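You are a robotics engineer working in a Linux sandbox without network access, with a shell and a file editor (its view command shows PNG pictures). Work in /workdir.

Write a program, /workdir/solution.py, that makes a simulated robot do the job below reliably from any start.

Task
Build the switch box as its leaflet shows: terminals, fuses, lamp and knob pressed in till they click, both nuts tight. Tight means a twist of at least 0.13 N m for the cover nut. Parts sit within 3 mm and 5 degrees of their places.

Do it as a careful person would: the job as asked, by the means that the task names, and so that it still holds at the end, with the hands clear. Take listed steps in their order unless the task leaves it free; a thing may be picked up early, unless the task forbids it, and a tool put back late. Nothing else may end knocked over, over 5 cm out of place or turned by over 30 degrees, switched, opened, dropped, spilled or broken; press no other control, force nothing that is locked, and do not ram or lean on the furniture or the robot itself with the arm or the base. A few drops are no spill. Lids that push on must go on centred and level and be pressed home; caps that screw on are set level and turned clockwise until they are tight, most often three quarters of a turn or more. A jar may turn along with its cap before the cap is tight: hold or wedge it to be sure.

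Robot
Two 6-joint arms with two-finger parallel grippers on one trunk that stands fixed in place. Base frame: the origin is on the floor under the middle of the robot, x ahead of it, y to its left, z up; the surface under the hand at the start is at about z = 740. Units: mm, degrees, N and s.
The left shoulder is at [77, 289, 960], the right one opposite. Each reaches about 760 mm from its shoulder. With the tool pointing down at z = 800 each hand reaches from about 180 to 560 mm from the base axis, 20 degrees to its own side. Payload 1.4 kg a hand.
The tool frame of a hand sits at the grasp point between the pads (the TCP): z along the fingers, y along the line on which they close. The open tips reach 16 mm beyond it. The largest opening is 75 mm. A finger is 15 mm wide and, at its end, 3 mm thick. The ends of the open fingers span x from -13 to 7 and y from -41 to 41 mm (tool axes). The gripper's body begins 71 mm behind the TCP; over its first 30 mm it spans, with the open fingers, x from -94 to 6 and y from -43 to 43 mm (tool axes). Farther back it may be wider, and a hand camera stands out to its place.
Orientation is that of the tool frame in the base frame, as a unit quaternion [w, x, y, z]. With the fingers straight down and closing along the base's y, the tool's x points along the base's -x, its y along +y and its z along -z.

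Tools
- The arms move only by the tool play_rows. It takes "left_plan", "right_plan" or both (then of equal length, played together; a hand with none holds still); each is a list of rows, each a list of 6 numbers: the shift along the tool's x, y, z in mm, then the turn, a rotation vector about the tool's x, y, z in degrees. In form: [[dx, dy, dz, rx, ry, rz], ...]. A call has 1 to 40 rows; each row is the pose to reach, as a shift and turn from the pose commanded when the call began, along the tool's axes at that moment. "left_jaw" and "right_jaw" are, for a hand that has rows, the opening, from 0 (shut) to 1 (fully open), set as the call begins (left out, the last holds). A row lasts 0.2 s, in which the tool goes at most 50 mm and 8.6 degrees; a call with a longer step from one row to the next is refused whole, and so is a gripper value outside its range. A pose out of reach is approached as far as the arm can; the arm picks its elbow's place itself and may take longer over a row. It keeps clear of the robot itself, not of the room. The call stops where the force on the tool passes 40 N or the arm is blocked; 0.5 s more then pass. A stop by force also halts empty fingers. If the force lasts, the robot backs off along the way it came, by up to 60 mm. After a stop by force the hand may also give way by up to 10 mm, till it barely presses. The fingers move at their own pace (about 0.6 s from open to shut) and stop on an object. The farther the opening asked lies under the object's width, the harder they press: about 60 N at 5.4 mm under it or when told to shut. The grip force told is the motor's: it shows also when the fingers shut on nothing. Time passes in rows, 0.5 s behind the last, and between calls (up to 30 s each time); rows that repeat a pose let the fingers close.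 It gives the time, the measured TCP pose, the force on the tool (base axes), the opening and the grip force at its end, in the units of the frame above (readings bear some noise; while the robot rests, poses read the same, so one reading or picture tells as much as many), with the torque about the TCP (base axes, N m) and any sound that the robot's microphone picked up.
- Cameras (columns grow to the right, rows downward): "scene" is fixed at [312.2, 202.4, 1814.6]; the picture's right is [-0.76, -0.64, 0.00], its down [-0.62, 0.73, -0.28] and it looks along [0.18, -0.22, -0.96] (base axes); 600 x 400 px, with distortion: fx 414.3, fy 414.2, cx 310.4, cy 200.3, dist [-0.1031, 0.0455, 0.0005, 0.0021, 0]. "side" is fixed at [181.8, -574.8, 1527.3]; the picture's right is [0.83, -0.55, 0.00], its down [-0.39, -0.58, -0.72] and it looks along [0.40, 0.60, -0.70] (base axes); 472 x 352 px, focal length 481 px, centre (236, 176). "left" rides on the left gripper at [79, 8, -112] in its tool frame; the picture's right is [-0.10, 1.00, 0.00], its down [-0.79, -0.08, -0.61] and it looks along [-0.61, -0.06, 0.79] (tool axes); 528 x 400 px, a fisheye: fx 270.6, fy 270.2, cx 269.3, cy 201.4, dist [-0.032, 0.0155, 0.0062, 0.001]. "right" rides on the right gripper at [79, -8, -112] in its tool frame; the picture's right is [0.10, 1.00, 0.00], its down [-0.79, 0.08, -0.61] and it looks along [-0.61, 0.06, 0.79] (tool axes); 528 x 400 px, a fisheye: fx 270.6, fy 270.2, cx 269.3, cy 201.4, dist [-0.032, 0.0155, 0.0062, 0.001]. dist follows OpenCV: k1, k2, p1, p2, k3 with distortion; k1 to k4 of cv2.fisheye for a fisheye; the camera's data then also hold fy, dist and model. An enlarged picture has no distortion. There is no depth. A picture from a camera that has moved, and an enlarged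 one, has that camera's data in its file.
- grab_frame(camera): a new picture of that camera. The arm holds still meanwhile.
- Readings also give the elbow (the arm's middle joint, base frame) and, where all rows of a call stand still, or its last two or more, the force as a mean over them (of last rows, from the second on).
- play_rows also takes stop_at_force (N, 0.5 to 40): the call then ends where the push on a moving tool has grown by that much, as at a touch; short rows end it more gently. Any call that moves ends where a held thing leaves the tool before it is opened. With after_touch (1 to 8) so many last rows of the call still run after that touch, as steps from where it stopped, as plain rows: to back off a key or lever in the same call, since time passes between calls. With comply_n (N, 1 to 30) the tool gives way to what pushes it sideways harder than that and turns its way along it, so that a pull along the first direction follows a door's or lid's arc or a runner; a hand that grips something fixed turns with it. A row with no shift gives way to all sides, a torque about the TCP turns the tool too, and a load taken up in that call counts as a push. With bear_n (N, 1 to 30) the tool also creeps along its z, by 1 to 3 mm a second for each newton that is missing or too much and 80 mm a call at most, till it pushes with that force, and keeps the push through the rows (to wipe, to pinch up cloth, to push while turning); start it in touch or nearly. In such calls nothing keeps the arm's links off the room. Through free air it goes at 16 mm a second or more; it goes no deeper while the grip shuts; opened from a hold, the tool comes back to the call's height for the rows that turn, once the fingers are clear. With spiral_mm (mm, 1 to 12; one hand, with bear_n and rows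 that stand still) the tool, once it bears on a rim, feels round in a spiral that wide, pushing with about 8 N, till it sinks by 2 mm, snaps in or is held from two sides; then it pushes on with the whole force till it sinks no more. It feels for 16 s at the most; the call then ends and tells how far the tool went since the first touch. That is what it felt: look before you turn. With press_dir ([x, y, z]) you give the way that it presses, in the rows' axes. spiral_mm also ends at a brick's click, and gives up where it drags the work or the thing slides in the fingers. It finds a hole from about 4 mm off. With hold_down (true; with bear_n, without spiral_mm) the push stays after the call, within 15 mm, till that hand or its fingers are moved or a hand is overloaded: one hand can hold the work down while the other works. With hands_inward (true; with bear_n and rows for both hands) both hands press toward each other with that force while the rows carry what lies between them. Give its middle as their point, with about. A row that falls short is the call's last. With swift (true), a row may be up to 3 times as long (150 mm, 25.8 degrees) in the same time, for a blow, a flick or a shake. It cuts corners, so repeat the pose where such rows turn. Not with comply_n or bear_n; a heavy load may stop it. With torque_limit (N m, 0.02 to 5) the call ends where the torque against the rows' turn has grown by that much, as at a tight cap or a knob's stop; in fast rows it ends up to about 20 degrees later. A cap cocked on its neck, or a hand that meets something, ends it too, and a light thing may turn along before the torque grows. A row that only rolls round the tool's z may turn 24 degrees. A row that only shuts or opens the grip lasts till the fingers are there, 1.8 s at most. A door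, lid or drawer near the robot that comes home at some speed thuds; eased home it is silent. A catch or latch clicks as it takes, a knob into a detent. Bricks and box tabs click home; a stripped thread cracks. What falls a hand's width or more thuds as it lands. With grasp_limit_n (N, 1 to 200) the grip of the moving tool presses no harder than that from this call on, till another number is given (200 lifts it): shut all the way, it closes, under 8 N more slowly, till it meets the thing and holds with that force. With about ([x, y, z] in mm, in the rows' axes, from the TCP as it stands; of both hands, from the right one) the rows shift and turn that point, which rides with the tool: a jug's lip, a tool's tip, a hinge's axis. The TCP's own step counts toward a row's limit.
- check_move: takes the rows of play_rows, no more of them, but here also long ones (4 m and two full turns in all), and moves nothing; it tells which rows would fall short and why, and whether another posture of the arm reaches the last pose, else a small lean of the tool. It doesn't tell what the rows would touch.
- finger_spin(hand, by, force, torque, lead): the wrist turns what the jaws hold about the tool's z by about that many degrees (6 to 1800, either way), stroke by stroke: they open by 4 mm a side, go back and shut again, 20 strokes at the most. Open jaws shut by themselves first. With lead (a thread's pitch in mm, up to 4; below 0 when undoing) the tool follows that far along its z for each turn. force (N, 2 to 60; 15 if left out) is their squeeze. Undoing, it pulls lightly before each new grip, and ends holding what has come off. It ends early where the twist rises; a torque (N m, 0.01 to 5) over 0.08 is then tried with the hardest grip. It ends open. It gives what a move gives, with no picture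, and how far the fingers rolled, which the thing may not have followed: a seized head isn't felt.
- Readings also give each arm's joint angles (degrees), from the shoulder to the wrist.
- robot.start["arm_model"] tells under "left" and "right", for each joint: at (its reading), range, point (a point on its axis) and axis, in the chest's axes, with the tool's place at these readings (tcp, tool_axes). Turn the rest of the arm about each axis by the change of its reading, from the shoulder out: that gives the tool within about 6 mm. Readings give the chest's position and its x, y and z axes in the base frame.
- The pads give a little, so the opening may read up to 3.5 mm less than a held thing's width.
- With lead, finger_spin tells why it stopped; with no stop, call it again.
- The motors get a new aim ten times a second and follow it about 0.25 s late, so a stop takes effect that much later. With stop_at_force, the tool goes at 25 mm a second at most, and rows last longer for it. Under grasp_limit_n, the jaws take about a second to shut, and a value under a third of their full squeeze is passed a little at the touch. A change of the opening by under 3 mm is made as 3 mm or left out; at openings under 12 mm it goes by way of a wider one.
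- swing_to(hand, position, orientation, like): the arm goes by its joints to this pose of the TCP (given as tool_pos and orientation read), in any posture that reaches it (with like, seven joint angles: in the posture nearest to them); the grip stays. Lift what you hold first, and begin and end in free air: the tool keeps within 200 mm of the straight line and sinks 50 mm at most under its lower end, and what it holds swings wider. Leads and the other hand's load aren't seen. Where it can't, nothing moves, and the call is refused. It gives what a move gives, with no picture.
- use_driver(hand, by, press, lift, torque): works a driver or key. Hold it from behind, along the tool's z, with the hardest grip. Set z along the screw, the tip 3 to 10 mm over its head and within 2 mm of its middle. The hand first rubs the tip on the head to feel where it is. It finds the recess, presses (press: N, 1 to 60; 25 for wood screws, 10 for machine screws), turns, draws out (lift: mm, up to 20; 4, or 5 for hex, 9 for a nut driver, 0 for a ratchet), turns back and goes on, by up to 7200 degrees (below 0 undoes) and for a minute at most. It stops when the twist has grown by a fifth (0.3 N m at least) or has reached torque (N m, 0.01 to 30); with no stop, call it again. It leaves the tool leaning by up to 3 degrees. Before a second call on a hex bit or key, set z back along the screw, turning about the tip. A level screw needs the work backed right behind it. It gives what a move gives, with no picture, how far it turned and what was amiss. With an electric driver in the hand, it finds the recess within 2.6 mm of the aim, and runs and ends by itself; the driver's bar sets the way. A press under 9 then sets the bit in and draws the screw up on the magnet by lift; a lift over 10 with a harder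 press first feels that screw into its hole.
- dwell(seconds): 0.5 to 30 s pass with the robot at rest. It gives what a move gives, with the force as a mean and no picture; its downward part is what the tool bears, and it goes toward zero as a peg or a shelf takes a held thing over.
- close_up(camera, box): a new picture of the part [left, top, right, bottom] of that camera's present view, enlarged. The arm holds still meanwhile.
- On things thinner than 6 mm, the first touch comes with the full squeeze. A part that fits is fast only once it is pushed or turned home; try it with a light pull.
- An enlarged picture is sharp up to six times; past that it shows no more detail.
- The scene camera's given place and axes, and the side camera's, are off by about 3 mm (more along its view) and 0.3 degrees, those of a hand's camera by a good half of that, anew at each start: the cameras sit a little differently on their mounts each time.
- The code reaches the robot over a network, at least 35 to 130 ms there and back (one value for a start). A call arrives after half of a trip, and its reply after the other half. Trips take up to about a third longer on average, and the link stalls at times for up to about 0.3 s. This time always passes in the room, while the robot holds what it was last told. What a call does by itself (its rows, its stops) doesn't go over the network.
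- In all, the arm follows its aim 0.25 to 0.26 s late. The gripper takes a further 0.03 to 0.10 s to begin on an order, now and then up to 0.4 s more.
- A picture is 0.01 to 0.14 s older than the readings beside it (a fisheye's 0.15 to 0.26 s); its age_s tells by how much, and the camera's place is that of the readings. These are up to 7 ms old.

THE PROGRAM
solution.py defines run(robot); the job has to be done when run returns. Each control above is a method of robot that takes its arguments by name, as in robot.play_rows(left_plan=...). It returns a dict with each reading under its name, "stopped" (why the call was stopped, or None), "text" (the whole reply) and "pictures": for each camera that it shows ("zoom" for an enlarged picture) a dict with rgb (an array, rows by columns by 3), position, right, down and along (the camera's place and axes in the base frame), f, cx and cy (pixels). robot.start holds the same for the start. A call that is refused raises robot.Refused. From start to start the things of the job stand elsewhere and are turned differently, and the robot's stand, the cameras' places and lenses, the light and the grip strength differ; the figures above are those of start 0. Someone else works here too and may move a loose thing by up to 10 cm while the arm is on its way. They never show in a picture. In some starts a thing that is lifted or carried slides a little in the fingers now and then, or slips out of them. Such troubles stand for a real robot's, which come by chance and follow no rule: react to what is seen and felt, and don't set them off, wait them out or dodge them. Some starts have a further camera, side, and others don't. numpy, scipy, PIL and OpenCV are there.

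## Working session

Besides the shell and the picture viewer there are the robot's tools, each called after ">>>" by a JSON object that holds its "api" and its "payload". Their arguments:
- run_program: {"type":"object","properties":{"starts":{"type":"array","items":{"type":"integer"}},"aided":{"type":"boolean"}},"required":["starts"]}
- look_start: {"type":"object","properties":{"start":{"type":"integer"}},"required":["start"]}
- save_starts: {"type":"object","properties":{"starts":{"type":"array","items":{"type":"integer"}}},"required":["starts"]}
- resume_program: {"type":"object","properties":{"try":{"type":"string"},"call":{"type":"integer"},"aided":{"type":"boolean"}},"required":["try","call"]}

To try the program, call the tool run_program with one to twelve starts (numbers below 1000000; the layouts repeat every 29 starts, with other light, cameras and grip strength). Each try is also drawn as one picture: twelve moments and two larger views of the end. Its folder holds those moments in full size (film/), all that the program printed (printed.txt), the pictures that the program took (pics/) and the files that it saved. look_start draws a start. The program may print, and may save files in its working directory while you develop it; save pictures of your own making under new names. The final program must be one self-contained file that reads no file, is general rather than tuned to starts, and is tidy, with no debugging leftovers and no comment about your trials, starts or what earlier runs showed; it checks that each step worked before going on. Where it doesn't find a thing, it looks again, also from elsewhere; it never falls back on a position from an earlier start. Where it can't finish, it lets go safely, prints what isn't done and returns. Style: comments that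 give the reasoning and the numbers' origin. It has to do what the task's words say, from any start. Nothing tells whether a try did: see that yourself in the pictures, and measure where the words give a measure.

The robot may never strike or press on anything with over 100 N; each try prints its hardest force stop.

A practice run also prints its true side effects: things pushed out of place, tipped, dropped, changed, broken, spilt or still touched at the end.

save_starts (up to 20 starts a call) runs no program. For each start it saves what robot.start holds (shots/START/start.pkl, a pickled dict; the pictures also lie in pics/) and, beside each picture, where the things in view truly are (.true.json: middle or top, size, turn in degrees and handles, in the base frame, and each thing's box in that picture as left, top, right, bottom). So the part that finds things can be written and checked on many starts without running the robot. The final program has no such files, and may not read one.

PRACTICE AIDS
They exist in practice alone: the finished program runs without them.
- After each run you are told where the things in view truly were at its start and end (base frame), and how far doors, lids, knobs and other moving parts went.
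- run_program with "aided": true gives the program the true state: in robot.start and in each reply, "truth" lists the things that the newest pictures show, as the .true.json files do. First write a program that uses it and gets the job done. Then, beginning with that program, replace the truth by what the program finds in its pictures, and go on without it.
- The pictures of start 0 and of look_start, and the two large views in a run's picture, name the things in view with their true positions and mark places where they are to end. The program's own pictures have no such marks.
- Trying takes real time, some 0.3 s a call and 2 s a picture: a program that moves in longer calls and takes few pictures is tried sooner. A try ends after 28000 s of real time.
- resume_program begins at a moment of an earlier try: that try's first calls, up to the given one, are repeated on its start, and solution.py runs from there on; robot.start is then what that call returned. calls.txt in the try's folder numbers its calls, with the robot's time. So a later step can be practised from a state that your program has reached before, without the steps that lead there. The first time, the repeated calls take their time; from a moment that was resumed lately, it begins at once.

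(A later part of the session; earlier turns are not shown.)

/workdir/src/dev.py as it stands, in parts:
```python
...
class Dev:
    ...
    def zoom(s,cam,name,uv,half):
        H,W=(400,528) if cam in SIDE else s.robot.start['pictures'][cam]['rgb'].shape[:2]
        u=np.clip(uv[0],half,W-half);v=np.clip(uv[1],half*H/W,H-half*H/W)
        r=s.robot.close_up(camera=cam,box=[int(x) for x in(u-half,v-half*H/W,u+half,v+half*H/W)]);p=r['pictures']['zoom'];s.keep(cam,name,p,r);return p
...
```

```bash
cd /workdir && cat lib/things.py lib/hands.py
```

```text
from arm import *

# ----------------------------------------------------------------------------------------------------
# The parts and the bench
# ----------------------------------------------------------------------------------------------------

UPRIGHT, ON_SIDE, ON_END, UPSIDE_DOWN = (turn(v) for v in (0 * X, 90 * X, 90 * Y, 180 * X))
BOARD_TOP = 752.0       # the table's height, as the task gives it, and the board's thickness


class Kind:
    """A kind of part: its shape, the ways it lies, those it may be laid down in, and how it can be gripped.

    A grip is the line on which the fingers close, the point between them and the part's width there."""

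    def __init__(self, name, shape, lies, rests, grips, likeness):
        self.name, self.shape = name, shape
        self.lies, self.rests = ([shift(-Z * apply(T, shape.corners)[:, 2].min()) @ T for T in ways]
                                 for ways in (lies, rests))
        self.twins = np.array([turn(Z * 360 * k / likeness) for k in range(likeness)])     # turns that don't show
        self.round = likeness > 2
        self.radius = norm(shape.corners).max()
        grasps = []
        for (line, point, width), lean, depth in itertools.product(grips, range(0, 360, 5), (1.5, 4, 7, 10)):
            for closing in (line, -line) if line[2] or likeness == 1 else (line,):
                along = rot(line * lean) @ (X if line[2] else -Z)
                G = frame(np.c_[np.cross(closing, along), closing, along], point + (depth - TIP) * along)
                if shape.distance(apply(G, SKIN + SKIN_OPENING * width)).min() > 0:
                    grasps.append((G, width, depth))
        self.grasps, self.widths, self.depths = (np.array(v) for v in zip(*grasps))

    def nearest_twin(self, T, like):
        """The pose that looks the same as T and is turned least from `like`."""
        if self.round:
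            side = inv(T) @ like
            return T @ turn(Z * np.degrees(np.arctan2(side[1, 0] - side[0, 1], side[0, 0] + side[1, 1])))
        return min(T @ self.twins, key=lambda twin: norm(rvec(inv(like) @ twin)))


EVERY_WAY = (ON_SIDE, UPRIGHT, UPSIDE_DOWN, ON_END)
TERMINAL = Kind('terminal', terminal_shape(), EVERY_WAY, (UPRIGHT, ON_SIDE),
                [(X, 3 * Z, 40), (Y, 4 * Z, 14), (Z, 3 * Z, 22)], 2)
FUSE = Kind('fuse', fuse_shape(), (ON_SIDE, UPSIDE_DOWN, ON_END), (ON_SIDE, ON_END),
            [(X, 5 * Z, 42), (Y, 6 * Z, 18), (Z, 5 * Z, 18)], 2)
GROMMET = Kind('grommet', grommet_shape(), (UPRIGHT, ON_SIDE, UPSIDE_DOWN, ON_END), (UPRIGHT, ON_SIDE),
               [(Y, 4 * Z, 13), (X, 0 * Z, 28), (Z, 0 * Z, 25)], 2)
NUT = Kind('nut', nut_shape(), (UPRIGHT, UPSIDE_DOWN, ON_SIDE), (UPRIGHT, UPSIDE_DOWN, ON_SIDE),
           [(X, 2.5 * Z, 21.4)], 24)
KNOB = Kind('knob', knob_shape(), (UPRIGHT, UPSIDE_DOWN, ON_SIDE), (UPRIGHT, UPSIDE_DOWN, ON_SIDE),
            [(X, 0 * Z, 27.4)], 24)
LAMP = Kind('lamp', lamp_shape(), (UPRIGHT, ON_SIDE), (UPRIGHT,), [(X, 10 * Z, 17.5)], 24)
COVER = Kind('cover', cover_shape(), (UPRIGHT,), (), [(Y, np.array([10, 0, 15.0]), 58.6)], 1)


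class Part:
    def __init__(self, name, kind, T=None):
        self.name, self.kind, self.T = name, kind, T
        self.seated = False


class Bench:
    """Where everything is."""

    def __init__(self, box, parts):
        self.box, self.parts = box, parts

    def at(self, x, y, z):
        return self.box @ shift((x, y, z))

    def solids(self, but=None):
        """The fixed things and the loose ones, as shapes with their poses."""
        others = [part for part in self.parts if part is not but and part.T is not None]
        fixed = [(shape, self.box) for shape in (BOX, FIXTURES, SURROUNDINGS)]
        fixed += [(part.kind.shape, part.T) for part in others if part.seated or part.kind is COVER]
        return fixed, [(part.kind.shape, part.T) for part in others if not (part.seated or part.kind is COVER)]

    def clearance(self, points, but=None, doubt=0.0):
        """How far points, each in `doubt` by so many mm, keep from the ground, fixed things and loose ones."""
        doubt = doubt + np.zeros(len(points))
        gaps = []
        for group in ([(GROUND, self.box)], *self.solids(but)):
            gap = 25.0
            for shape, T in group:
                local = (points - T[:3, 3]) @ T[:3, :3]
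                near = ((local > shape.low - gap) & (local < shape.high + gap)).all(axis=1)
                if near.any():
                    gap = min(gap, (shape.distance(local[near]) - doubt[near]).min())
            gaps.append(gap)
        return gaps

    def gripper_clearance(self, T, openings, but=None):
        """The same for the gripper at T. A degree's error in its lean puts its far ends in doubt."""
        points = np.vstack([apply(T, SKIN + SKIN_OPENING * opening) for opening in openings])
        low = points[:, 2] < self.box[2, 3] + 110
        return self.clearance(points[low], but, np.tile(0.017 * norm(SKIN - TIP * Z), len(openings))[low])

    def free_spots(self, part):
        """Places on the board with room to lay a part down."""
        grid = itertools.product(range(-130, 120, 40), range(-280, 281, 40))
        ring = np.array([(0, 0, 10), *[rot(Z * a) @ (r, 0, 10) for a in range(0, 360, 30) for r in (10, 20)]])
        return [T for T in (self.at(x, y, 0) for x, y in grid) if min(self.clearance(apply(T, ring), part)[1:]) > 16]

    def free_nests(self, part):
        nests = [self.at(x, y, NEST_TOP + 4) for x, y in NESTS] if part.kind is FUSE else []
        return [T for T in nests if self.clearance(apply(T, FUSE.shape.skin), part)[2] > 5]


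# ----------------------------------------------------------------------------------------------------
# Planning: which hand takes a part how, and where it is laid down to be taken anew
# ----------------------------------------------------------------------------------------------------

LIFT = 55.0             # takes a part's foot from the box's floor over its rim
PICK_ROOM, RELEASE_ROOM = (14.0, 7.0), 5.0      # how much wider than a part the fingers come, and leave


class Move:
    """A part is taken at `start` and put at `end`, with the tool at `grasp` in the part's frame."""

    def __init__(self, arm, kind, index, start, end, room, last):
        self.arm, self.start, self.end, self.room, self.last = arm, start, end, room, last
        self.index, self.grasp, self.width = index, kind.grasps[index], kind.widths[index]


def shortfall(value, enough, least):
    """A cost that grows from 0 where a value is `enough` to 1 at its `least`, and bars anything below."""
    return np.where(value < least, np.inf, np.clip((enough - value) / (enough - least), 0, 1) ** 2)


class Planner:
    """Finds the cheapest chain of moves that takes a part to its seat.

    A move costs 1, and more with little room for the joints or the gripper. Reach is worked out for every
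    place and grasp at once; collisions, which take longer, only for the places that a best chain uses."""

    def __init__(self, bench, arms, part):
        self.bench, self.arms, self.part, self.kind = bench, arms, part, part.kind
        self.lows = {}

    def reach_costs(self, P, floor):
        """Costs by arm, twin and grasp of holding the part at P, with nothing in the way but a level floor."""
        kind = self.kind
        T = (P @ kind.twins)[:, None] @ kind.grasps
        key = (P[2] - [0, 0, 0, floor]).round(2).tobytes()
        if key not in self.lows:
            up = T[..., 2, :3]
            self.lows[key] = (up @ SKIN_HULL.T).min(axis=-1) + T[..., 2, 3] - floor - np.abs(up[..., 1]) * kind.widths / 2
        open_to = (self.lows[key] > 0) & (T[..., 2, 2] < -0.35)
        costs = np.full((len(self.arms), *open_to.shape), np.inf, np.float32)
        for cost, arm in zip(costs, self.arms):
            room = np.minimum(*(joint_room(arm.joints(shift(Z * z) @ T[open_to])) for z in (0, LIFT)))
            cost[open_to] = 0.8 * shortfall(room, 9, 1.5) + 0.1 * (1 + T[open_to][:, 2, 2])
        return costs

    def crowd_cost(self, T, width, rooms):
        """The cost of the gripper's nearness to other things, with the best of these openings."""
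        options = []
        for k, room in enumerate(rooms):
            ground, fixed, loose = self.bench.gripper_clearance(T, [min(width + room, FULL_OPENING), width], self.part)
            options.append((0.3 * shortfall(ground, 3, 0.3) + shortfall(fixed, 5, 0.3)
                            + 1.5 * shortfall(loose, 4, -2) + 0.3 * k, room))
            if options[0][0] < 0.3:
                break
        return min(options)

    def add_crowding(self, P, costs, rooms, wanted):
        """Adds the collisions' costs for each wanted grasp's best twin; bars the other grasps' twins."""
        for g in np.flatnonzero(wanted & np.isfinite(costs).any(axis=(0, 1))):
            best = np.full(len(self.arms), np.inf)
            for t in np.argsort(costs[:, :, g].min(axis=0)):
                if (costs[:, t, g] < best - 0.03).any():
                    T = P @ self.kind.twins[t] @ self.kind.grasps[g]
                    costs[:, t, g] += self.crowd_cost(T, self.kind.widths[g], rooms)[0]
                    best = np.minimum(best, costs[:, t, g])
                else:
                    costs[:, t, g] = np.inf

    def plan(self, seat, final_costs, avoid=()):
        """The chain of moves to the seat, or None. `final_costs` rates the grasps for seating the part."""
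        kind, bench, top = self.kind, self.bench, self.bench.box[2, 3]
        yaws = [turn(Z * a) for a in range(0, 360, 30)]
        stops = [(T, 0.2) for T in bench.free_nests(self.part)]
        for spot, rest in itertools.product(bench.free_spots(self.part), kind.rests):
            level = abs(rest[2, 2]) > 0.9
            stops += [(spot @ yaw @ rest, 0.1 if rest[2, 3] < 15 else 0.6)
                      for yaw in (yaws if not level else yaws[:1] if kind.round else yaws[:6])]
        places = [self.part.T, seat] + [T for T, _ in stops]
        tolls = np.array([np.inf, np.inf] + [toll for _, toll in stops])
        costs = [self.reach_costs(P, top - BOARD if k == 0 else top) for k, P in enumerate(places)]
        costs[1] += final_costs
        for arm, index in avoid:
            like = (norm(kind.grasps[:, :3, 2] - kind.grasps[index, :3, 2]) < 0.2) & (kind.widths == kind.widths[index])
            costs[0][self.arms.index(arm), :, like] += 1.5
        rooms = [PICK_ROOM, (RELEASE_ROOM,)] + [PICK_ROOM[:1]] * len(stops)
        table = np.array([c.min(axis=1).ravel() for c in costs])
        checked = np.zeros((len(places), len(kind.grasps)), bool)
        fee = np.tile(1 + 0.25 * shortfall(kind.depths, 9, 0), len(self.arms))
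        for _ in range(400):
            chain = self.cheapest(table, fee, tolls)
            if chain is None:
                return None
            fresh = [(p, h % len(kind.grasps)) for a, h, b in chain for p in (a, b) if not checked[p, h % len(kind.grasps)]]
            if not fresh:
                return [self.move(places, costs, rooms, *link) for link in chain]
            for p, g in fresh:
                wanted = ~checked[p] & ((p < 2) | (norm(kind.grasps[:, :3, 2] - kind.grasps[g, :3, 2]) < 0.3))
                self.add_crowding(places[p], costs[p], rooms[p], wanted)
                checked[p] |= wanted
                table[p] = costs[p].min(axis=1).ravel()
        return None

    @staticmethod
    def cheapest(table, fee, tolls):
        """Links (place, hold, place) from place 0 to place 1, given each place's cost for each hold."""
        holds, stages, best = table[0] + fee, [], (np.inf, None)
        for length in range(1, 6):
            ends = holds + table[1]
            if ends.min() < best[0]:
                chain, hold, place = [], ends.argmin(), 1
                for came_from, brought_by in reversed(stages):
                    chain.insert(0, (came_from[hold], hold, place))
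                    place = came_from[hold]
                    hold = brought_by[place]
                best = ends.min(), [(0, hold, place)] + chain
            if best[0] < length + 1.1:
                break
            laid = table + holds.astype(np.float32)
            taken = table + (laid.min(axis=1) + tolls).astype(np.float32)[:, None]
            stages.append((taken.argmin(axis=0), laid.argmin(axis=1)))
            holds = taken.min(axis=0) + fee
        return best[1]

    def move(self, places, costs, rooms, a, hold, b):
        side, g = divmod(hold, len(self.kind.grasps))
        start, end = (places[p] @ self.kind.twins[costs[p][side, :, g].argmin()] for p in (a, b))
        cost, room = self.crowd_cost(start @ self.kind.grasps[g], self.kind.widths[g], rooms[a])
        move = Move(self.arms[side], self.kind, g, start, end, room, b == 1)
        move.costs = (costs[a][side, :, g].min(), costs[b][side, :, g].min())
        return move
from things import *

# ----------------------------------------------------------------------------------------------------
# What the hands do
# ----------------------------------------------------------------------------------------------------

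PARKED = np.array([35, 0, 100, 80, 0, 0.0])     # the left arm's joints beside the board, out of the cameras' way


def pointing(p, yaw=0.0, lean=0.0):
    """A tool pose: fingers down, then leaning away from the robot and turned about the vertical."""
    return frame(rot(Z * yaw) @ rot(-Y * lean) @ DOWN, p)


def spread_in(T, deviations):
    """The covariance, in a part's frame, of a twist with these deviations in the frame T (given in the part's)."""
    return adjoint(T) @ np.diag(np.square(deviations)) @ adjoint(T).T


class Hand:
    """An arm at the bench, and the part that it holds."""

    def __init__(self, arm, bench):
        self.arm, self.bench = arm, bench
        self.part, self.grip = None, None       # the part and its pose in the tool's frame

    def clearance(self, T, opening):
        gaps = self.bench.gripper_clearance(T, [opening], self.part)
        if self.part:
            gaps += self.bench.clearance(apply(T @ self.grip, self.part.kind.shape.skin), self.part)
        return min(gaps)

    def travel(self, q, opening=None):
        """Goes to the joints q through free air, the shoulder raising the arm on the way as far as is needed."""
        arm = self.arm
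        if not arm.aim_known:
            arm.swing(arm.q)
        wide = max(arm.opening, opening or 0)
        enough = min(20, *(self.clearance(arm.tool(end), wide) - 1 for end in (arm.q, q)))
        for bump in (0, 3, 6, 10, 15, 22, 30):
            n = int(max((np.abs(q - arm.q) / [3, 3, 3, 4.5, 4.5, 5]).max(), bump / 1.5)) + 2
            share = (1 - np.cos(np.pi * np.arange(1, n + 1) / n)) / 2
            path = arm.q + np.outer(share, q - arm.q) - np.outer(np.sin(np.pi * share) ** 0.6 * bump, np.eye(6)[1])
            path[-1] = q
            if all(self.clearance(arm.tool(step), wide) > enough for step in path):
                break
        arm.follow(path, opening)

    def park(self):
        q = PARKED * [SIDE[self.arm.hand], 1, 1, 1, 1, 1]
        if np.abs(self.arm.q - q).max() > 8:
            self.travel(q)

    def look(self, points, but=None, margin=0):
        """A picture of these points in which the hand's load and all things but one count as screens."""
        view = self.arm.look(points, margin)
        view.screens += [(part.kind.shape, part.T, 1.0) for part in self.bench.parts
                         if part is not but and part is not self.part and part.T is not None
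                         and view.inside(view.project(part.T[:3, 3]), -150)]
        if self.part and self.part is not but:
            view.screens.append((self.part.kind.shape, self.arm.tool() @ self.grip, 3.0))
        return view

    def sight_box(self, margin=0):
        """Looks at the box to learn where the tool truly is."""
        view = self.look(apply(self.bench.box, BOX.corners), margin=margin)
        return self.arm.learn(view, BOX, self.bench.box)

    def calibrate(self):
        """Learns the arm's errors from its own fingers and from views of the box in very different postures."""
        arm, middle = self.arm, apply(self.bench.box, 30 * Z)
        poses = []
        for yaw, lean, far in itertools.product(range(-120, 121, 20), range(-10, 51, 10), (230, 280)):
            T = pointing((0, 0, 0), yaw, lean)
            T = shift(middle - apply(T @ arm.mount, unit((0, -0.3, 1)) * far)) @ T
            if joint_room(ik(arm.hand, T)) > 4 and T[2, 3] > middle[2] + 85 and T[0, 3] < middle[0] + 40:
                poses.append(T)
        joints = ik(arm.hand, np.array(poses))
        apart, found = 1000 - np.abs(joints[:, 3:] - [40, 0, 0]).sum(axis=1), 0
        for _ in range(9):
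            k = apart.argmax()
            apart = np.minimum(apart, norm((joints - joints[k]) * [2, 2, 1, 1, 1.5, 0.5]))
            self.travel(arm.joints(poses[k]), FULL_OPENING)
            if not found:
                view = arm.look(apply(arm.tool(), [(0, y, z) for y in (-55, 55) for z in (-15, 20)]))
                view.screens = []
                arm.learn(view, gripper_shape(arm.opening), np.eye(4), on_hand=True)
            found += self.sight_box(0 if found else 150)
            if found == 5:
                return True
        return found > 1

    def refit(self, part, T):
        """Fits a part that should lie near T to a new picture."""
        view = self.look(apply(T, part.kind.shape.corners), part, 30)
        view.screens += [(BOX, self.bench.box, 0.5), (FIXTURES, self.bench.box, 0.3)]
        spread = spread_in(inv(frame(p=T[:3, 3]) ) @ T, (5, 5, 1.5, 0.7, 0.7, 6)) if 0 else spread_in(frame(T[:3, :3].T), (5, 5, 1.5, 0.7, 0.7, 6))
        fits = [Fit([view], part.kind.shape, start, spread, prior=T) for start in [T] + search(view, part.kind.shape, T, 40, (-8, 0, 8), 3)]
        fit = max(fits, key=lambda f: f.found)
        trace('refit', part.name, fit.count, fit.found, fit.strain, fit.T[:3, 3], rvec(fit.T @ inv(T)), view=view, items=[(part.kind.shape, fit.T)])
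        return fit

    def pick(self, part, move):
        arm = self.arm
        self.travel(arm.joints(shift(Z * LIFT) @ move.start @ move.grasp), move.width + move.room)
        fit = self.refit(part, move.start)
        T = part.kind.nearest_twin(fit.T, move.start) @ move.grasp
        above = min(part.kind.shape.skin @ T[2, :3].max() if 0 else 25, 25)
        arm.go(shift(Z * above) @ T)
        arm.settle(shift(Z * above) @ T, TIP * Z, (1.2, 4, 1.5, 1.5))
        arm.go(T, 25)
        arm.settle(T, TIP * Z, (1.5, 1.2, 2, 2), 2)
        trace('at grasp', arm.miss(T, TIP * Z))
        self.grip = inv(arm.tool()) @ T @ inv(move.grasp)
        arm.jaws(0)
        trace('shut', arm.opening, arm.squeeze)
        self.part = part
        arm.go(shift(Z * LIFT) @ T)
        return self.check_grip(move)

    def check_grip(self, move):
        """Measures how the part sits in the fingers."""
        arm, part = self.arm, self.part
        # The pads centre the part and square it; it is free to sit otherwise only in their plane.
        nominal = inv(move.grasp)
        off = untwist(shift(-(TIP - 5) * Z) @ self.grip @ move.grasp @ shift((TIP - 5) * Z)) * [1, 0, 1, 0, 1, 0]
        prior = shift((TIP - 5) * Z) @ twist(off) @ shift(-(TIP - 5) * Z) @ nominal
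        view = self.look(apply(arm.tool() @ prior, part.kind.shape.corners), part, 30)
        view.screens[1:] = []
        T = arm.tool() @ prior
        spread = spread_in(move.grasp @ shift((TIP - 5) * Z), (2.5, 0.5, 2.5, 1, 5, 1))
        fits = [Fit([view], part.kind.shape, start, spread, prior=T) for start in [T] + search(view, part.kind.shape, T, 30, (0,), 2)]
        fit = max(fits, key=lambda f: f.found - 0.005 * f.strain)
        self.grip = inv(arm.tool()) @ fit.T
        trace('grip', part.name, arm.opening, fit.count, fit.found, fit.strain, untwist(self.grip @ move.grasp), view=view, items=[(part.kind.shape, fit.T)])
        return fit
```

```bash
cd /workdir && cat lib/tracing.py lib/devtools.py exp/e7.py tmp/p1.py tmp/lay.py tmp/mont.py tmp/crop.py; ls runs runs/012_start5 runs/012_start5/dbg
```

```text
"""Development only: lines with trace(...) are stripped from the final program."""
import numpy as np,os,time,pickle
np.set_printoptions(precision=2,suppress=True,linewidth=250)
S=dict(n=0,on=False,robot=None,t0=time.time(),pics=True)
def fmt(a):
    if isinstance(a,(float,np.floating)): return f'{a:.2f}'
    return str(a)
def trace(*a,view=None,items=()):
    if not S['on']: return
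    tag=''
    if view is not None and S['pics']:
        from devtools import draw,Image
        S['n']+=1;tag=f" #{S['n']}";os.makedirs('dbg',exist_ok=True)
        Image.fromarray(draw(view,items,1.5,1.4)).save(f"dbg/{S['n']:03d}.jpg",quality=88)
    r=S['robot']
    with open('trace.txt','a') as f: print(f"[{r.calls if r else ''} {time.time()-S['t0']:.0f}s]",*map(fmt,a),tag,file=f)
class Counting:
    def __init__(s,robot): s.r=robot;s.start=robot.start;s.Refused=robot.Refused;s.calls=0;s.truth=robot.start.get('truth');S['robot']=s;S['on']=True
    def __getattr__(s,n):
        f=getattr(s.r,n)
        def g(**k):
            r=f(**k);s.calls+=1;s.last=r
            if r.get('truth'): s.truth=r['truth']
            return r
        return g
import sys,json,glob,pickle,time
from things import *
from PIL import Image
np.set_printoptions(precision=2,suppress=True,linewidth=200)
KINDS={'cover panel':COVER,'cable grommet':GROMMET,'cover nut':NUT,'fuse carrier':FUSE,'pilot lamp':LAMP,'fluted knob':KNOB,'grey terminal':TERMINAL,'blue terminal':TERMINAL,'green terminal':TERMINAL}
def truth_of(i):
    th={}
    for f in glob.glob(f'/workdir/shots/{i%29}/pics/*.true.json'):
        for t in json.load(open(f))['things']: th[(t['name'],tuple(t['centre']))]=t
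    return list(th.values())
def truth_bench(th):
    c=[t for t in th if t['name']=='switch box'][0]['centre'];B=shift([c[0],c[1],752]);parts=[]
    for t in th:
        if t['name'] in KINDS:
            k=KINDS[t['name']];T=shift(t['centre'])@turn(Z*(t['yaw']+90))@turn(X*t['tilt'])
            if k is COVER: T=shift([t['centre'][0],t['centre'][1],767])
            parts.append(Part(t['name'],k,T))
    return Bench(B,parts)
class FakeRobot:
    def __init__(s,i): s.start=pickle.load(open(f'/workdir/shots/{i}/start.pkl','rb'))
def draw(view,items,scale=1,gain=1.0):
    im=np.clip(cv2.resize(view.rgb,None,fx=scale,fy=scale,interpolation=cv2.INTER_CUBIC)*gain,0,255).astype(np.uint8)
    for it in items:
        sh,T=it[:2];col=it[2] if len(it)>2 else (255,0,255)
        p,t=view.visible(sh,T)
        for u,v in (view.project(apply(T,p))+.5)*scale-.5:
            cv2.circle(im,(int(u*16),int(v*16)),10,col,-1,cv2.LINE_AA,4)
    return im
def sheet(ims,cols,name='/workdir/tmp/m.png'):
    h=max(i.shape[0] for i in ims);w=max(i.shape[1] for i in ims)
    W=np.zeros((h*((len(ims)+cols-1)//cols),w*cols,3),np.uint8)
    for i,m in enumerate(ims): W[(i//cols)*h:(i//cols)*h+m.shape[0],(i%cols)*w:(i%cols)*w+m.shape[1]]=m
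    Image.fromarray(W).save(name)
def describe(m,B):
    def tl(T):
        T=T@m.grasp;return f"{'CD' if T[2,0]<0 else 'BD'}{angle(T[:3,2],-Z):.0f}"
    e=inv(B)@m.end
    return f"{m.arm.hand[0]} w{m.width:.0f} d{0 if not hasattr(m,'depth') else m.depth} {tl(m.start)}>{tl(m.end)} ({m.costs[0]:.1f},{m.costs[1]:.1f})"+('' if m.last else f"@{e[0,3]:.0f},{e[1,3]:.0f},{e[2,3]:.0f}")
import sys;sys.path.insert(0,'/workdir/lib')
from devtools import *
from hands import *
from tracing import Counting
def setup(robot):
    robot=Counting(robot);b=truth_bench(robot.start['truth'] if isinstance(robot.start['truth'],list) else robot.start['truth']['things'])
    H={h:Hand(Arm(robot,h),b) for h in SIDE}
    for h in H.values(): h.arm.swing(PARKED*[SIDE[h.arm.hand],1,1,1,1,1])
    return robot,b,H
def final(k): return np.where((k.widths==22)|(k.widths==25)|(k.widths==28)|((k is TERMINAL)&(k.widths==14)),np.inf,0)+0.5*(1+k.grasps[:,2,2])
def insert(robot,H,b,p,seat,hover,forces=(4,8,12,16,20,24,28,32)):
    pl=Planner(b,[h.arm for h in H.values()],p).plan(seat,final(p.kind));m=pl[0];h=H[m.arm.hand];a=h.arm
    trace('PLAN',p.name,[describe(x,b.box) for x in pl])
    for o in H.values():
        if o is not h: o.park()
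    h.pick(p,m);p.T=None
    pt=lambda:h.grip[:3,3]
    h.travel(a.joints(shift(Z*max(LIFT,hover+15))@m.end@inv(h.grip)))
    h.sight_box();h.check_grip(m)
    end=p.kind.nearest_twin(m.end,a.tool()@h.grip)
    T=shift(Z*hover)@end@inv(h.grip);a.go(T);a.settle(T,pt());h.sight_box()
    trace('hover',a.settle(T,pt()),a.miss(T,pt()))
    S=end@inv(h.grip)
    for z in (hover/2,4,0):
        T=shift(Z*z)@S;a.go(T,15);trace('z',z,a.miss(S,pt()),a.force,a.sounds)
    q=a.q.copy();base=a.joints(S)
    for F in forces:
        aim=base+a.loading(-Z*F,pt())+np.where(a.loading(-Z*10,pt())>0,a.lead[1],a.lead[0])*[0,1,1,0,0,0]
        a.play([(a.aim+aim)/2,aim,aim]);trace('F',F,a.miss(S,pt()),a.force,a.opening,a.sounds)
        if a.sounds: trace(a.reply['text']);a.sounds=[];break
    a.play([a.aim+(a.q-a.aim)*f for f in(.3,.6,.9,1)]);trace('relaxed',a.miss(S,pt()),a.force)
    return h,m,S
def release(h,p,m,S):
    a=h.arm
    a.jaws(m.width+RELEASE_ROOM+1);h.part=None;p.T=m.end;p.seated=True
    a.go(shift(Z*LIFT)@S);h.sight_box()
    f=h.refit(p,m.end);trace('seated',untwist(inv(m.end)@f.T))
def run(robot):
    robot,b,H=setup(robot)
    for h in H.values(): trace('cal',h.calibrate(),h.arm.x);h.park()
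    def of(n): return [p for p in b.parts if p.name.startswith(n)]
    for p,seat,hover in [(of('blue')[0],b.at(RAIL_X,SLOTS[1],19),20),([p for p in of('fuse') if p.T[2,2]>.9][0],b.at(RAIL_X,HOLDERS[0],HOLDER_TOP+4),18)]+[(p,b.at(NOTCH_X,m*90,29.5),32) for p,m in zip(sorted(of('cable'),key=lambda p:p.T[1,3]),(-1,1))]:
        h,m,S=insert(robot,H,b,p,seat,hover);release(h,p,m,S)
import sys,time;sys.path.insert(0,'/workdir/lib')
t=time.time()
from devtools import *
print('import',time.time()-t,[len(k.grasps) for k in (TERMINAL,FUSE,GROMMET,NUT,KNOB,LAMP,COVER)],len(SKIN))
for i in map(int,sys.argv[1:]):
    b=truth_bench(truth_of(i));R=FakeRobot(i);arms=[Arm(R,h) for h in SIDE]
    def of(n): return [p for p in b.parts if p.name.startswith(n)]
    steps=[(of(c)[0],b.at(RAIL_X,y,19)) for c,y in zip(('green','blue','grey'),SLOTS)]
    steps+=[(p,b.at(RAIL_X,y,HOLDER_TOP+4)) for p,y in zip(of('fuse'),HOLDERS)]
    steps+=[(p,b.at(NOTCH_X,np.sign(m)*90,29.5)) for p,m in zip(sorted(of('cable'),key=lambda p:p.T[1,3]),(-1,1))]
    steps+=[(of('cover p')[0],b.at(0,0,45))]+[(p,b.at(0,m*76,55)) for p,m in zip(sorted(of('cover n'),key=lambda p:p.T[1,3]),(-1,1))]
    steps+=[(of('fluted')[0],b.at(*SHAFT,54)),(of('pilot')[0],b.at(*LAMP_HOLE,45.2))]
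    print('start',i,b.box[1,3])
    for p,seat in steps:
        t=time.time();k=p.kind
        fc=np.where((k.widths==22)|(k.widths==25)|(k.widths==28)|((k is TERMINAL)&(k.widths==14)),np.inf,0)+0.5*(1+k.grasps[:,2,2])
        pl=Planner(b,arms,p).plan(seat,fc)
        for m in pl or []: m.depth=k.depths[m.index]
        print('  ',p.name[:8],f'{time.time()-t:.1f}s',' | '.join(describe(m,b.box) for m in pl) if pl else 'NONE')
        p.T=seat;p.seated=True
import json,glob,pickle,sys
ab={'assembly board':'B','switch box':'box','cover panel':'cov','cable grommet':'gr','cover nut':'nut','fuse carrier':'fu','pilot lamp':'lamp','fluted knob':'knob','grey terminal':'gy','blue terminal':'bl','green terminal':'gn'}
for i in map(int,sys.argv[1:]):
    th={}
    for f in glob.glob(f'shots/{i}/pics/*.true.json'):
        for t in json.load(open(f))['things']:
            if t['name'] in ab: th[(t['name'],tuple(t['centre']))]=t
    s=pickle.load(open(f'shots/{i}/start.pkl','rb'))
    print(i,len(s['pictures']),' '.join(f"{ab.get(k[0],k[0])}({t['centre'][0]:.0f},{t['centre'][1]:.0f},{t['centre'][2]:.0f};{t.get('yaw')}/{t.get('tilt')})".replace('.0','') for k,t in sorted(th.items()) if k[0] not in('assembly board','cover panel')))
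import sys
from PIL import Image
out,cols=sys.argv[1],int(sys.argv[2]); fs=sys.argv[3:]
ims=[Image.open(f).convert('RGB') for f in fs]
w=max(i.size[0] for i in ims);h=max(i.size[1] for i in ims)
W=Image.new('RGB',(w*cols,h*((len(ims)+cols-1)//cols)))
for i,m in enumerate(ims): W.paste(m,((i%cols)*w,(i//cols)*h))
W.save(out)
import sys
from PIL import Image
out,cols,c=sys.argv[1],int(sys.argv[2]),int(sys.argv[3]); fs=sys.argv[4:]
ims=[Image.open(f).convert('RGB') for f in fs]
W=Image.new('RGB',(c*cols,c*((len(ims)+cols-1)//cols)))
for i,m in enumerate(ims):
    w,h=m.size;W.paste(m.crop((w//2-c//2,h//2-c//2,w//2+c//2,h//2+c//2)),((i%cols)*c,(i//cols)*c))
W.save(out)
runs:
003_start4
004_start12
005_start4
006_start4
007_start4
008_start1
008_start15
008_start8
009_start4
010_start1
010_start4
011_start4
012_start5
013_start5

runs/012_start5:
calls.txt
dbg
film
film.png
pics
printed.txt
solution.py
trace.txt

runs/012_start5/dbg:
001.jpg
002.jpg
003.jpg
004.jpg
005.jpg
006.jpg
007.jpg
008.jpg
009.jpg
010.jpg
011.jpg
012.jpg
013.jpg
014.jpg
015.jpg
016.jpg
017.jpg
018.jpg
019.jpg
020.jpg
021.jpg
022.jpg
023.jpg
024.jpg
025.jpg
026.jpg
027.jpg
028.jpg
029.jpg
030.jpg
031.jpg
```

```bash
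cd /workdir && cat runs/012_start5/trace.txt | cut -c1-220; cat runs/012_start5/printed.txt | tail -20; tail -5 runs/012_start5/calls.txt; ls runs/012_start5/pics | head -50
```

```text
[5 10s] learn left 1 150 0.97 2.21 [-0.16  0.94 -2.84 -0.01 -0.03 -0.04]  #1
[6 11s] learn left 4 1419 0.87 3.05 [  1.33 -13.84  13.6   -3.39  -1.51   0.69]  #2
[8 15s] learn left 1 1448 0.86 3.19 [-4.64 -0.04 -4.7   0.16  0.39 -0.19]  #3
[10 21s] learn left 1 1437 0.89 3.66 [ 1.25 -0.13  0.78 -0.51 -0.25 -0.15]  #4
[12 24s] learn left 1 1427 0.88 1.69 [ 0.98  0.99 -0.35  0.06 -0.1   0.05]  #5
[15 30s] learn left 1 1320 0.86 1.70 [ 0.15 -0.64  1.38  0.04 -0.    0.1 ]  #6
[15 30s] cal True [ 0.03  0.51 -0.08  2.76  1.06 -1.25  0.    0.02 -0.03 -0.12 -0.68  0.   -0.21 -0.11 -0.04 -0.09 -0.14 -0.13  8.38 -2.76 -0.08  0.4  -0.32  0.    0.05  0.26  0.21  0.02 -0.01 -0.01 -0.72 -1.4   2.39
  0.18 -0.08  0.  ] 
[20 43s] learn right 1 150 0.95 0.63 [ 0.75 -0.17 -1.55  0.01  0.   -0.  ]  #7
[21 45s] learn right 4 1451 0.85 2.87 [ 6.    7.63  6.96  0.38 -3.17  0.97]  #8
[24 51s] learn right 1 1374 0.83 4.35 [-3.39  1.07 -1.17 -0.27  0.59 -0.07]  #9
[27 60s] learn right 1 1430 0.81 2.36 [ 1.56 -0.91 -1.24  0.16 -0.15  0.05]  #10
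[30 67s] learn right 1 1328 0.77 1.87 [ 2.57  1.45  3.04  0.03 -0.36 -0.07]  #11
[32 72s] learn right 1 1313 0.81 1.31 [-0.7   0.32 -0.    0.02  0.07 -0.08]  #12
[32 72s] cal True [-0.54  0.72  0.64  2.27  1.2  -0.96  0.   -0.01 -0.15 -0.01 -0.7   0.   -0.2  -0.05 -0.03 -0.1  -0.16 -0.13  7.44 -1.5   0.18 -0.22 -0.16 -0.01 -0.25 -0.09  0.27 -0.05 -0.02 -0.01 -0.2  -0.04  1.93
  0.14  0.11  0.04] 
[34 79s] PLAN blue terminal ['r w40 d0 CD35>CD35 (0.0,0.2)'] 
[37 86s] refit blue terminal 236 0.75 6.49 [ 415.9  -271.79  764.34] [1.23 0.7  0.42]  #13
[40 91s] at grasp [ 0.96  0.52  0.52 -0.02  0.12  0.14] 
[41 93s] shut 39.10 60.00 
[43 98s] grip blue terminal 39.10 189 0.78 0.21 [-0.75 -0.07 -1.13 -0.13 -0.47 -0.03]  #14
[47 116s] learn right 1 1385 0.83 1.37 [ 0.37  0.35 -0.73  0.04  0.05 -0.01]  #15
[48 117s] grip blue terminal 39.10 189 0.79 0.08 [-0.5  -0.11 -1.32 -0.19 -0.99 -0.04]  #16
[55 137s] learn right 1 1151 0.80 5.99 [ 0.38  1.07  2.08  0.27 -0.13 -0.01]  #17
[56 139s] hover True [0.34 0.21 1.37 0.11 0.02 0.22] 
[57 142s] z 10.00 [  0.46   0.08 -10.92   0.16  -0.04   0.03] [-4.  -2.3  1.4] [] 
[58 145s] z 4 [ 0.61 -0.09 -4.5   0.08  0.09 -0.  ] [0.6 1.1 1.3] [] 
[59 149s] z 0 [-0.45 -0.73 -4.52 -0.05  0.4  -0.1 ] [-3.1 -1.6  1.7] [] 
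[60 153s] F 4 [ 1.12 -0.46 -0.46  0.1  -0.   -0.15] [-3.5 -1.8  6.4] 39.10 [] 
[61 156s] F 8 [ 1.44 -0.19  0.95  0.22 -0.11 -0.15] [-0.3  0.  10.8] 39.10 [] 
[62 160s] F 12 [ 1.95  0.63  2.96  0.36 -0.28 -0.07] [ 4.9  1.5 15.2] 39.10 ['heard: snap'] 
[62 160s] time_s: 122.0
left_tool_pos: [242.3, 428.7, 1001.8]
left_orientation: [0.001, -0.299, 0.954, -0.003]
left_force: [1.1, 1.2, 0.7]
left_wrist_torque: [0.05, 0.0, 0.05]
left_gripper_width: 74.9
left_gripper_force: 0.0
left_joint angles: [-35.4, -0.9, 0.0, 100.6, 80.4, 89.6, -0.6]
left_elbow: [72.9, 309.0, 1224.2]
right_tool_pos: [535.7, 5.4, 784.0]
right_orientation: [-0.223, 0.688, -0.665, -0.189]
right_force: [4.9, 1.5, 15.2]
right_wrist_torque: [-0.35, 0.69, 0.18]
right_gripper_width: 39.1
right_gripper_force: 59.9
right_joint angles: [28.1, 64.8, 0.0, 51.8, 43.7, 61.6, -58.9]
right_elbow: [288.9, -178.1, 1072.1]
right joints allow a turn about the tool's z of: [180.0, -50.0]
chest position: [-0.3, -0.1, 959.9]
chest axes: [[1.0, 0.0, 0.0002], [0.0, 1.0, 0.0], [-0.0002, 0.0, 1.0]]
heard: snap 
[63 164s] relaxed [ 1.41 -0.35  1.66  0.1  -0.05 -0.13] [-7.  -3.1 -1.6] 
[66 170s] learn right 1 1339 0.78 4.30 [-0.25  1.51 -0.19  0.03 -0.04  0.17]  #18
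[67 171s] refit blue terminal 208 0.82 1.13 [537.07   3.45 770.6 ] [-0.71 -0.11 -0.24]  #19
[67 171s] seated [-0.07 -0.5  -0.4   0.71  0.11 -0.24] 
[67 173s] PLAN fuse carrier ['r w42 d0 BD5>BD5 (0.0,0.1)'] 
[71 182s] refit fuse carrier 105 0.70 2.26 [ 554.44 -265.47  765.8 ] [ 0.08  0.03 -0.06]  #20
[74 186s] at grasp [-0.37  0.29 -0.59 -0.11  0.34 -0.09] 
[75 189s] shut 41.00 60.20 
[77 194s] grip fuse carrier 41.00 111 0.79 3.27 [ 1.71  0.24 -3.29  0.17 -3.66 -0.07]  #21
[79 198s] learn right 1 1086 0.85 7.10 [ 0.15  1.65  1.    0.54 -0.05  0.08]  #22
[80 200s] grip fuse carrier 41.00 106 0.71 0.71 [ 1.42 -0.36 -2.78  0.17 -3.83 -0.06]  #23
[82 205s] learn right 1 975 0.85 3.39 [-0.69 -0.32 -0.65  0.04  0.04  0.06]  #24
[87 219s] hover False [ 0.51  0.66  3.66  0.55 -0.07 -0.11] 
[88 222s] z 9.00 [ -1.14  -0.15 -11.16   0.22   0.47  -0.19] [1.1 1.  3.1] [] 
[89 226s] z 4 [-0.55  0.52 -9.58 -0.46  0.03  0.13] [-4.6 -1.3  3.3] [] 
[90 230s] z 0 [-0.59  0.41 -9.11 -0.44  0.01  0.17] [-0.6 -1.5  5.7] [] 
[91 234s] F 4 [ 0.05  0.51 -5.57 -0.34 -0.18  0.09] [-0.9 -1.8  8. ] 41.00 [] 
[92 236s] F 8 [ 0.67  0.71 -3.88 -0.24 -0.35  0.08] [ 0.4 -1.6 11. ] 41.00 [] 
[93 240s] F 12 [ 2.31  0.76  1.13 -0.16 -0.56  0.02] [ 2.   0.1 14.6] 41.00 ['heard: snap'] 
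[93 240s] time_s: 169.5
left_tool_pos: [242.3, 427.9, 1002.0]
left_orientation: [0.001, -0.298, 0.954, -0.004]
left_force: [0.1, 0.6, 0.4]
left_wrist_torque: [0.03, -0.01, -0.02]
left_gripper_width: 74.9
left_gripper_force: 0.0
left_joint angles: [-35.2, -1.1, 0.0, 100.7, 80.4, 89.6, -0.5]
left_elbow: [72.2, 308.9, 1223.8]
right_tool_pos: [533.3, -39.6, 789.1]
right_orientation: [-0.041, 0.693, 0.716, 0.071]
right_force: [2.0, 0.1, 14.6]
right_wrist_torque: [-0.15, -0.14, -0.01]
right_gripper_width: 41.0
right_gripper_force: 59.9
right_joint angles: [22.1, 62.4, 0.0, 55.7, 56.3, 82.3, 110.6]
right_elbow: [295.0, -203.9, 1082.0]
right joints allow a turn about the tool's z of: [0.0, -50.0]
chest position: [-0.4, -0.1, 959.9]
chest axes: [[1.0, 0.0, 0.0003], [0.0, 1.0, 0.0], [-0.0003, 0.0, 1.0]]
heard: snap 
[94 243s] relaxed [ 0.99  0.01  0.03 -0.38 -0.24  0.01] [-0.5 -1.5  2.9] 
[97 249s] learn right 1 1183 0.85 10.25 [-0.46  2.04 -0.32  0.2   0.09  0.  ]  #25
[98 250s] refit fuse carrier 135 0.72 4.13 [536.78 -45.98 775.76] [-1.03 -0.2   0.06]  #26
[98 250s] seated [-0.22  0.02  2.06 -1.03 -0.2   0.06] 
[98 251s] PLAN cable grommet ['r w13 d0 CD15>CD15 (0.0,0.0)'] 
[101 257s] refit cable grommet 187 0.78 1.21 [407.04  -7.84 763.66] [-0.17  0.29  0.18]  #27
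[108 264s] at grasp [ 0.17 -0.18 -0.51  0.08  0.24  0.02] 
[109 266s] shut 12.20 59.40 
[111 271s] grip cable grommet 12.20 109 0.65 1.36 [-1.99 -0.05 -1.54 -0.27  0.25 -0.03]  #28
[113 276s] learn right 1 1088 0.82 0.89 [-0.21 -0.45 -0.08  0.02 -0.07  0.01]  #29
[114 277s] grip cable grommet 12.20 109 0.69 0.06 [-2.38 -0.03 -1.21 -0.09  0.97 -0.02]  #30
[119 285s] learn right 1 976 0.79 1.63 [ 0.26  0.16  0.38  0.04 -0.08 -0.07]  #31
[119 285s] hover True [-0.18  0.16  1.64 -0.16 -0.18 -0.17] 
[120 290s] z 16.00 [ -0.82   0.02 -21.37  -0.22   0.29  -0.18] [ 0.8 -0.8  5.8] [] 
[121 296s] z 4 [ -0.98  -0.33 -20.36  -0.1    0.4   -0.16] [-2.8 -1.1 10.5] [] 
[122 302s] z 0 [ -1.4   -0.81 -20.05   0.03   0.58  -0.23] [-3.9 -1.6 11.2] [] 
[123 305s] F 4 [ -1.03  -0.54 -19.29   0.     0.5   -0.21] [-2.6 -0.5 14.2] 12.20 [] 
[124 308s] F 8 [ -0.69  -0.56 -18.26  -0.02   0.36  -0.21] [-1.6 -0.6 19.8] 12.20 [] 
[125 312s] F 12 [ -0.26  -0.51 -17.39   0.03   0.3   -0.24] [-3.  -2.7 22. ] 12.20 [] 
[126 315s] F 16 [  1.83   0.2  -14.99   0.18  -0.1   -0.25] [-2.4 -1.  25.8] 12.20 [] 
[127 319s] F 20 [  3.75   0.59 -10.1    0.37  -0.66  -0.3 ] [-0.8  0.2 28.8] 12.20 [] 
[128 322s] F 24 [ 4.48  0.07 -8.99  0.42 -0.77 -0.4 ] [-1.9 -0.8 31.3] 12.20 [] 
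Traceback (most recent call last):
  File "solution.py", line 43, in run
    h,m,S=insert(robot,H,b,p,seat,hover);release(h,p,m,S)
          ~~~~~~^^^^^^^^^^^^^^^^^^^^^^^^
  File "solution.py", line 29, in insert
    a.play([(a.aim+aim)/2,aim,aim]);trace('F',F,a.miss(S,pt()),a.force,a.opening,a.sounds)
    ~~~~~~^^^^^^^^^^^^^^^^^^^^^^^^^
  File "/workdir/lib/arm.py", line 141, in play
    raise Blocked(self.reply['stopped'])
arm.Blocked: stopped in row 3 (right hand): the arm was blocked; the commanded pose is now the measured one
125 215.9 s play_rows
126 217.1 s play_rows
127 218.3 s play_rows
128 219.5 s play_rows
129 220.6 s play_rows
000_left.json
000_left.png
000_right.json
000_right.png
000_scene.json
000_scene.png
000_side.json
000_side.png
006_zoom.json
006_zoom.png
007_zoom.json
007_zoom.png
010_zoom.json
010_zoom.png
012_zoom.json
012_zoom.png
015_zoom.json
015_zoom.png
019_zoom.json
019_zoom.png
026_zoom.json
026_zoom.png
027_zoom.json
027_zoom.png
031_zoom.json
031_zoom.png
035_zoom.json
035_zoom.png
039_zoom.json
039_zoom.png
042_zoom.json
042_zoom.png
049_zoom.json
049_zoom.png
057_zoom.json
057_zoom.png
062_zoom.json
062_zoom.png
063_zoom.json
063_zoom.png
071_zoom.json
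071_zoom.png
084_zoom.json
084_zoom.png
085_zoom.json
085_zoom.png
090_zoom.json
090_zoom.png
098_zoom.json
098_zoom.png
```

View /workdir/runs/012_start5/film.png

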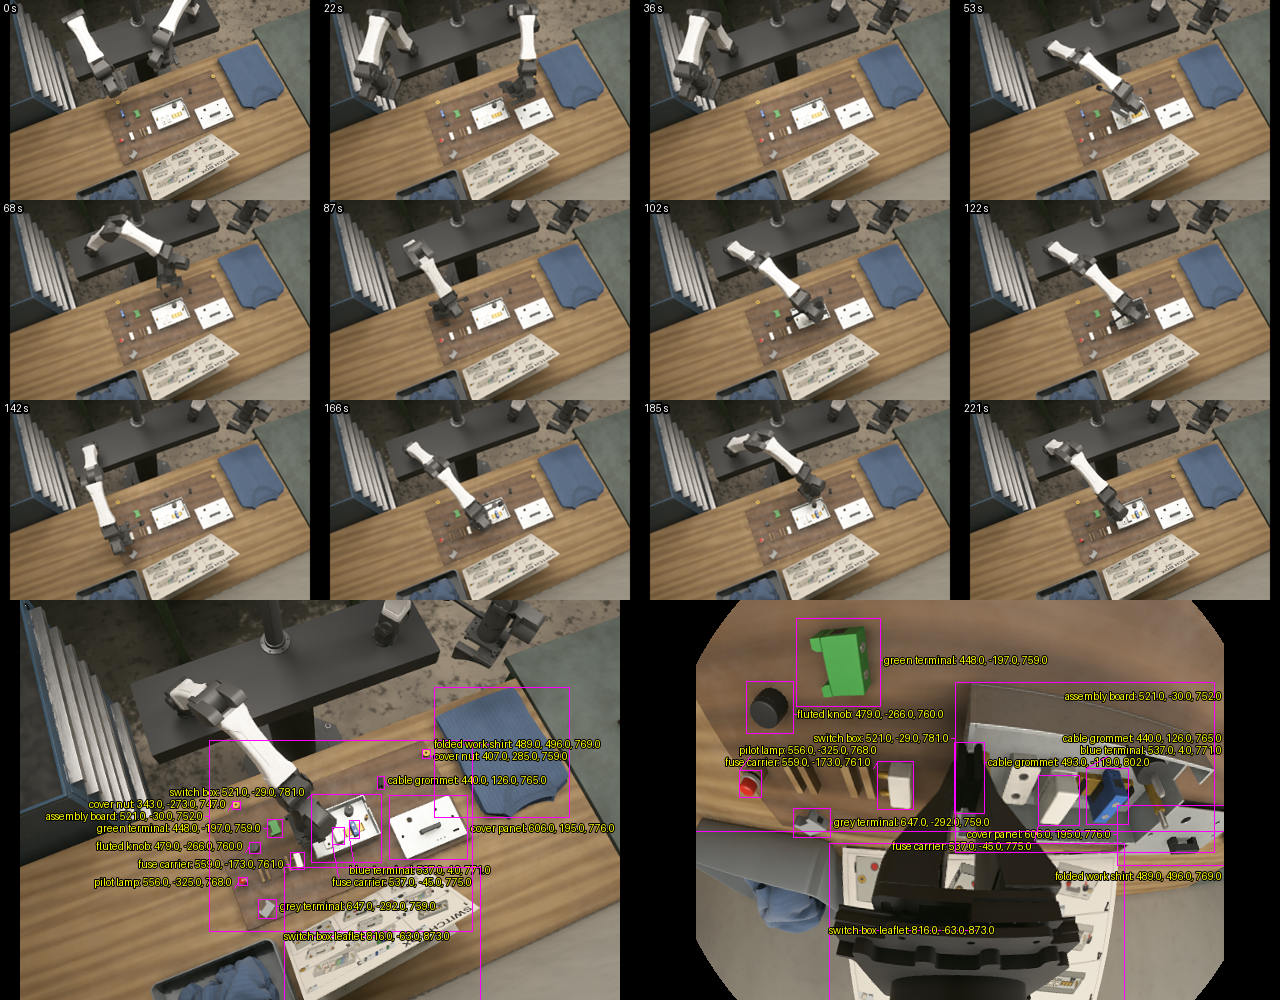

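```bash
cd /workdir && python3 tmp/mont.py tmp/m.png 3 runs/012_start5/dbg/{013,016,017,027,030,031}.jpg && python3 -c "
from PIL import Image
im=Image.open('/workdir/tmp/m.png');print(im.size)
import glob,json
for f in sorted(glob.glob('/workdir/runs/012_start5/pics/*zoom.png'))[-3:]:
    print(f,Image.open(f).size,json.load(open(f[:-3]+'json')))"
```

```text
(2376, 1584)
/workdir/runs/012_start5/pics/139_zoom.png (528, 528) {'position': [379.1, -125.4, 934.1], 'right': [-0.1091, 0.9936, -0.0313], 'down': [0.5564, 0.0871, 0.8264], 'along': [0.8237, 0.0727, -0.5623], 'f': 337.2, 'cx': 16.7, 'cy': 410.8, 'age_s': 0.243}
/workdir/runs/012_start5/pics/140_zoom.png (528, 528) {'position': [379.0, -125.4, 934.0], 'right': [-0.1091, 0.9936, -0.0315], 'down': [0.5571, 0.0873, 0.8258], 'along': [0.8232, 0.0726, -0.5631], 'f': 1570.7, 'cx': 247.1, 'cy': 412.1, 'age_s': 0.243}
/workdir/runs/012_start5/pics/145_zoom.png (528, 528) {'position': [377.2, -125.2, 908.1], 'right': [-0.1172, 0.9928, -0.0275], 'down': [0.5469, 0.0876, 0.8325], 'along': [0.829, 0.0825, -0.5532], 'f': 313.1, 'cx': 17.9, 'cy': 370.3, 'age_s': 0.252}
```

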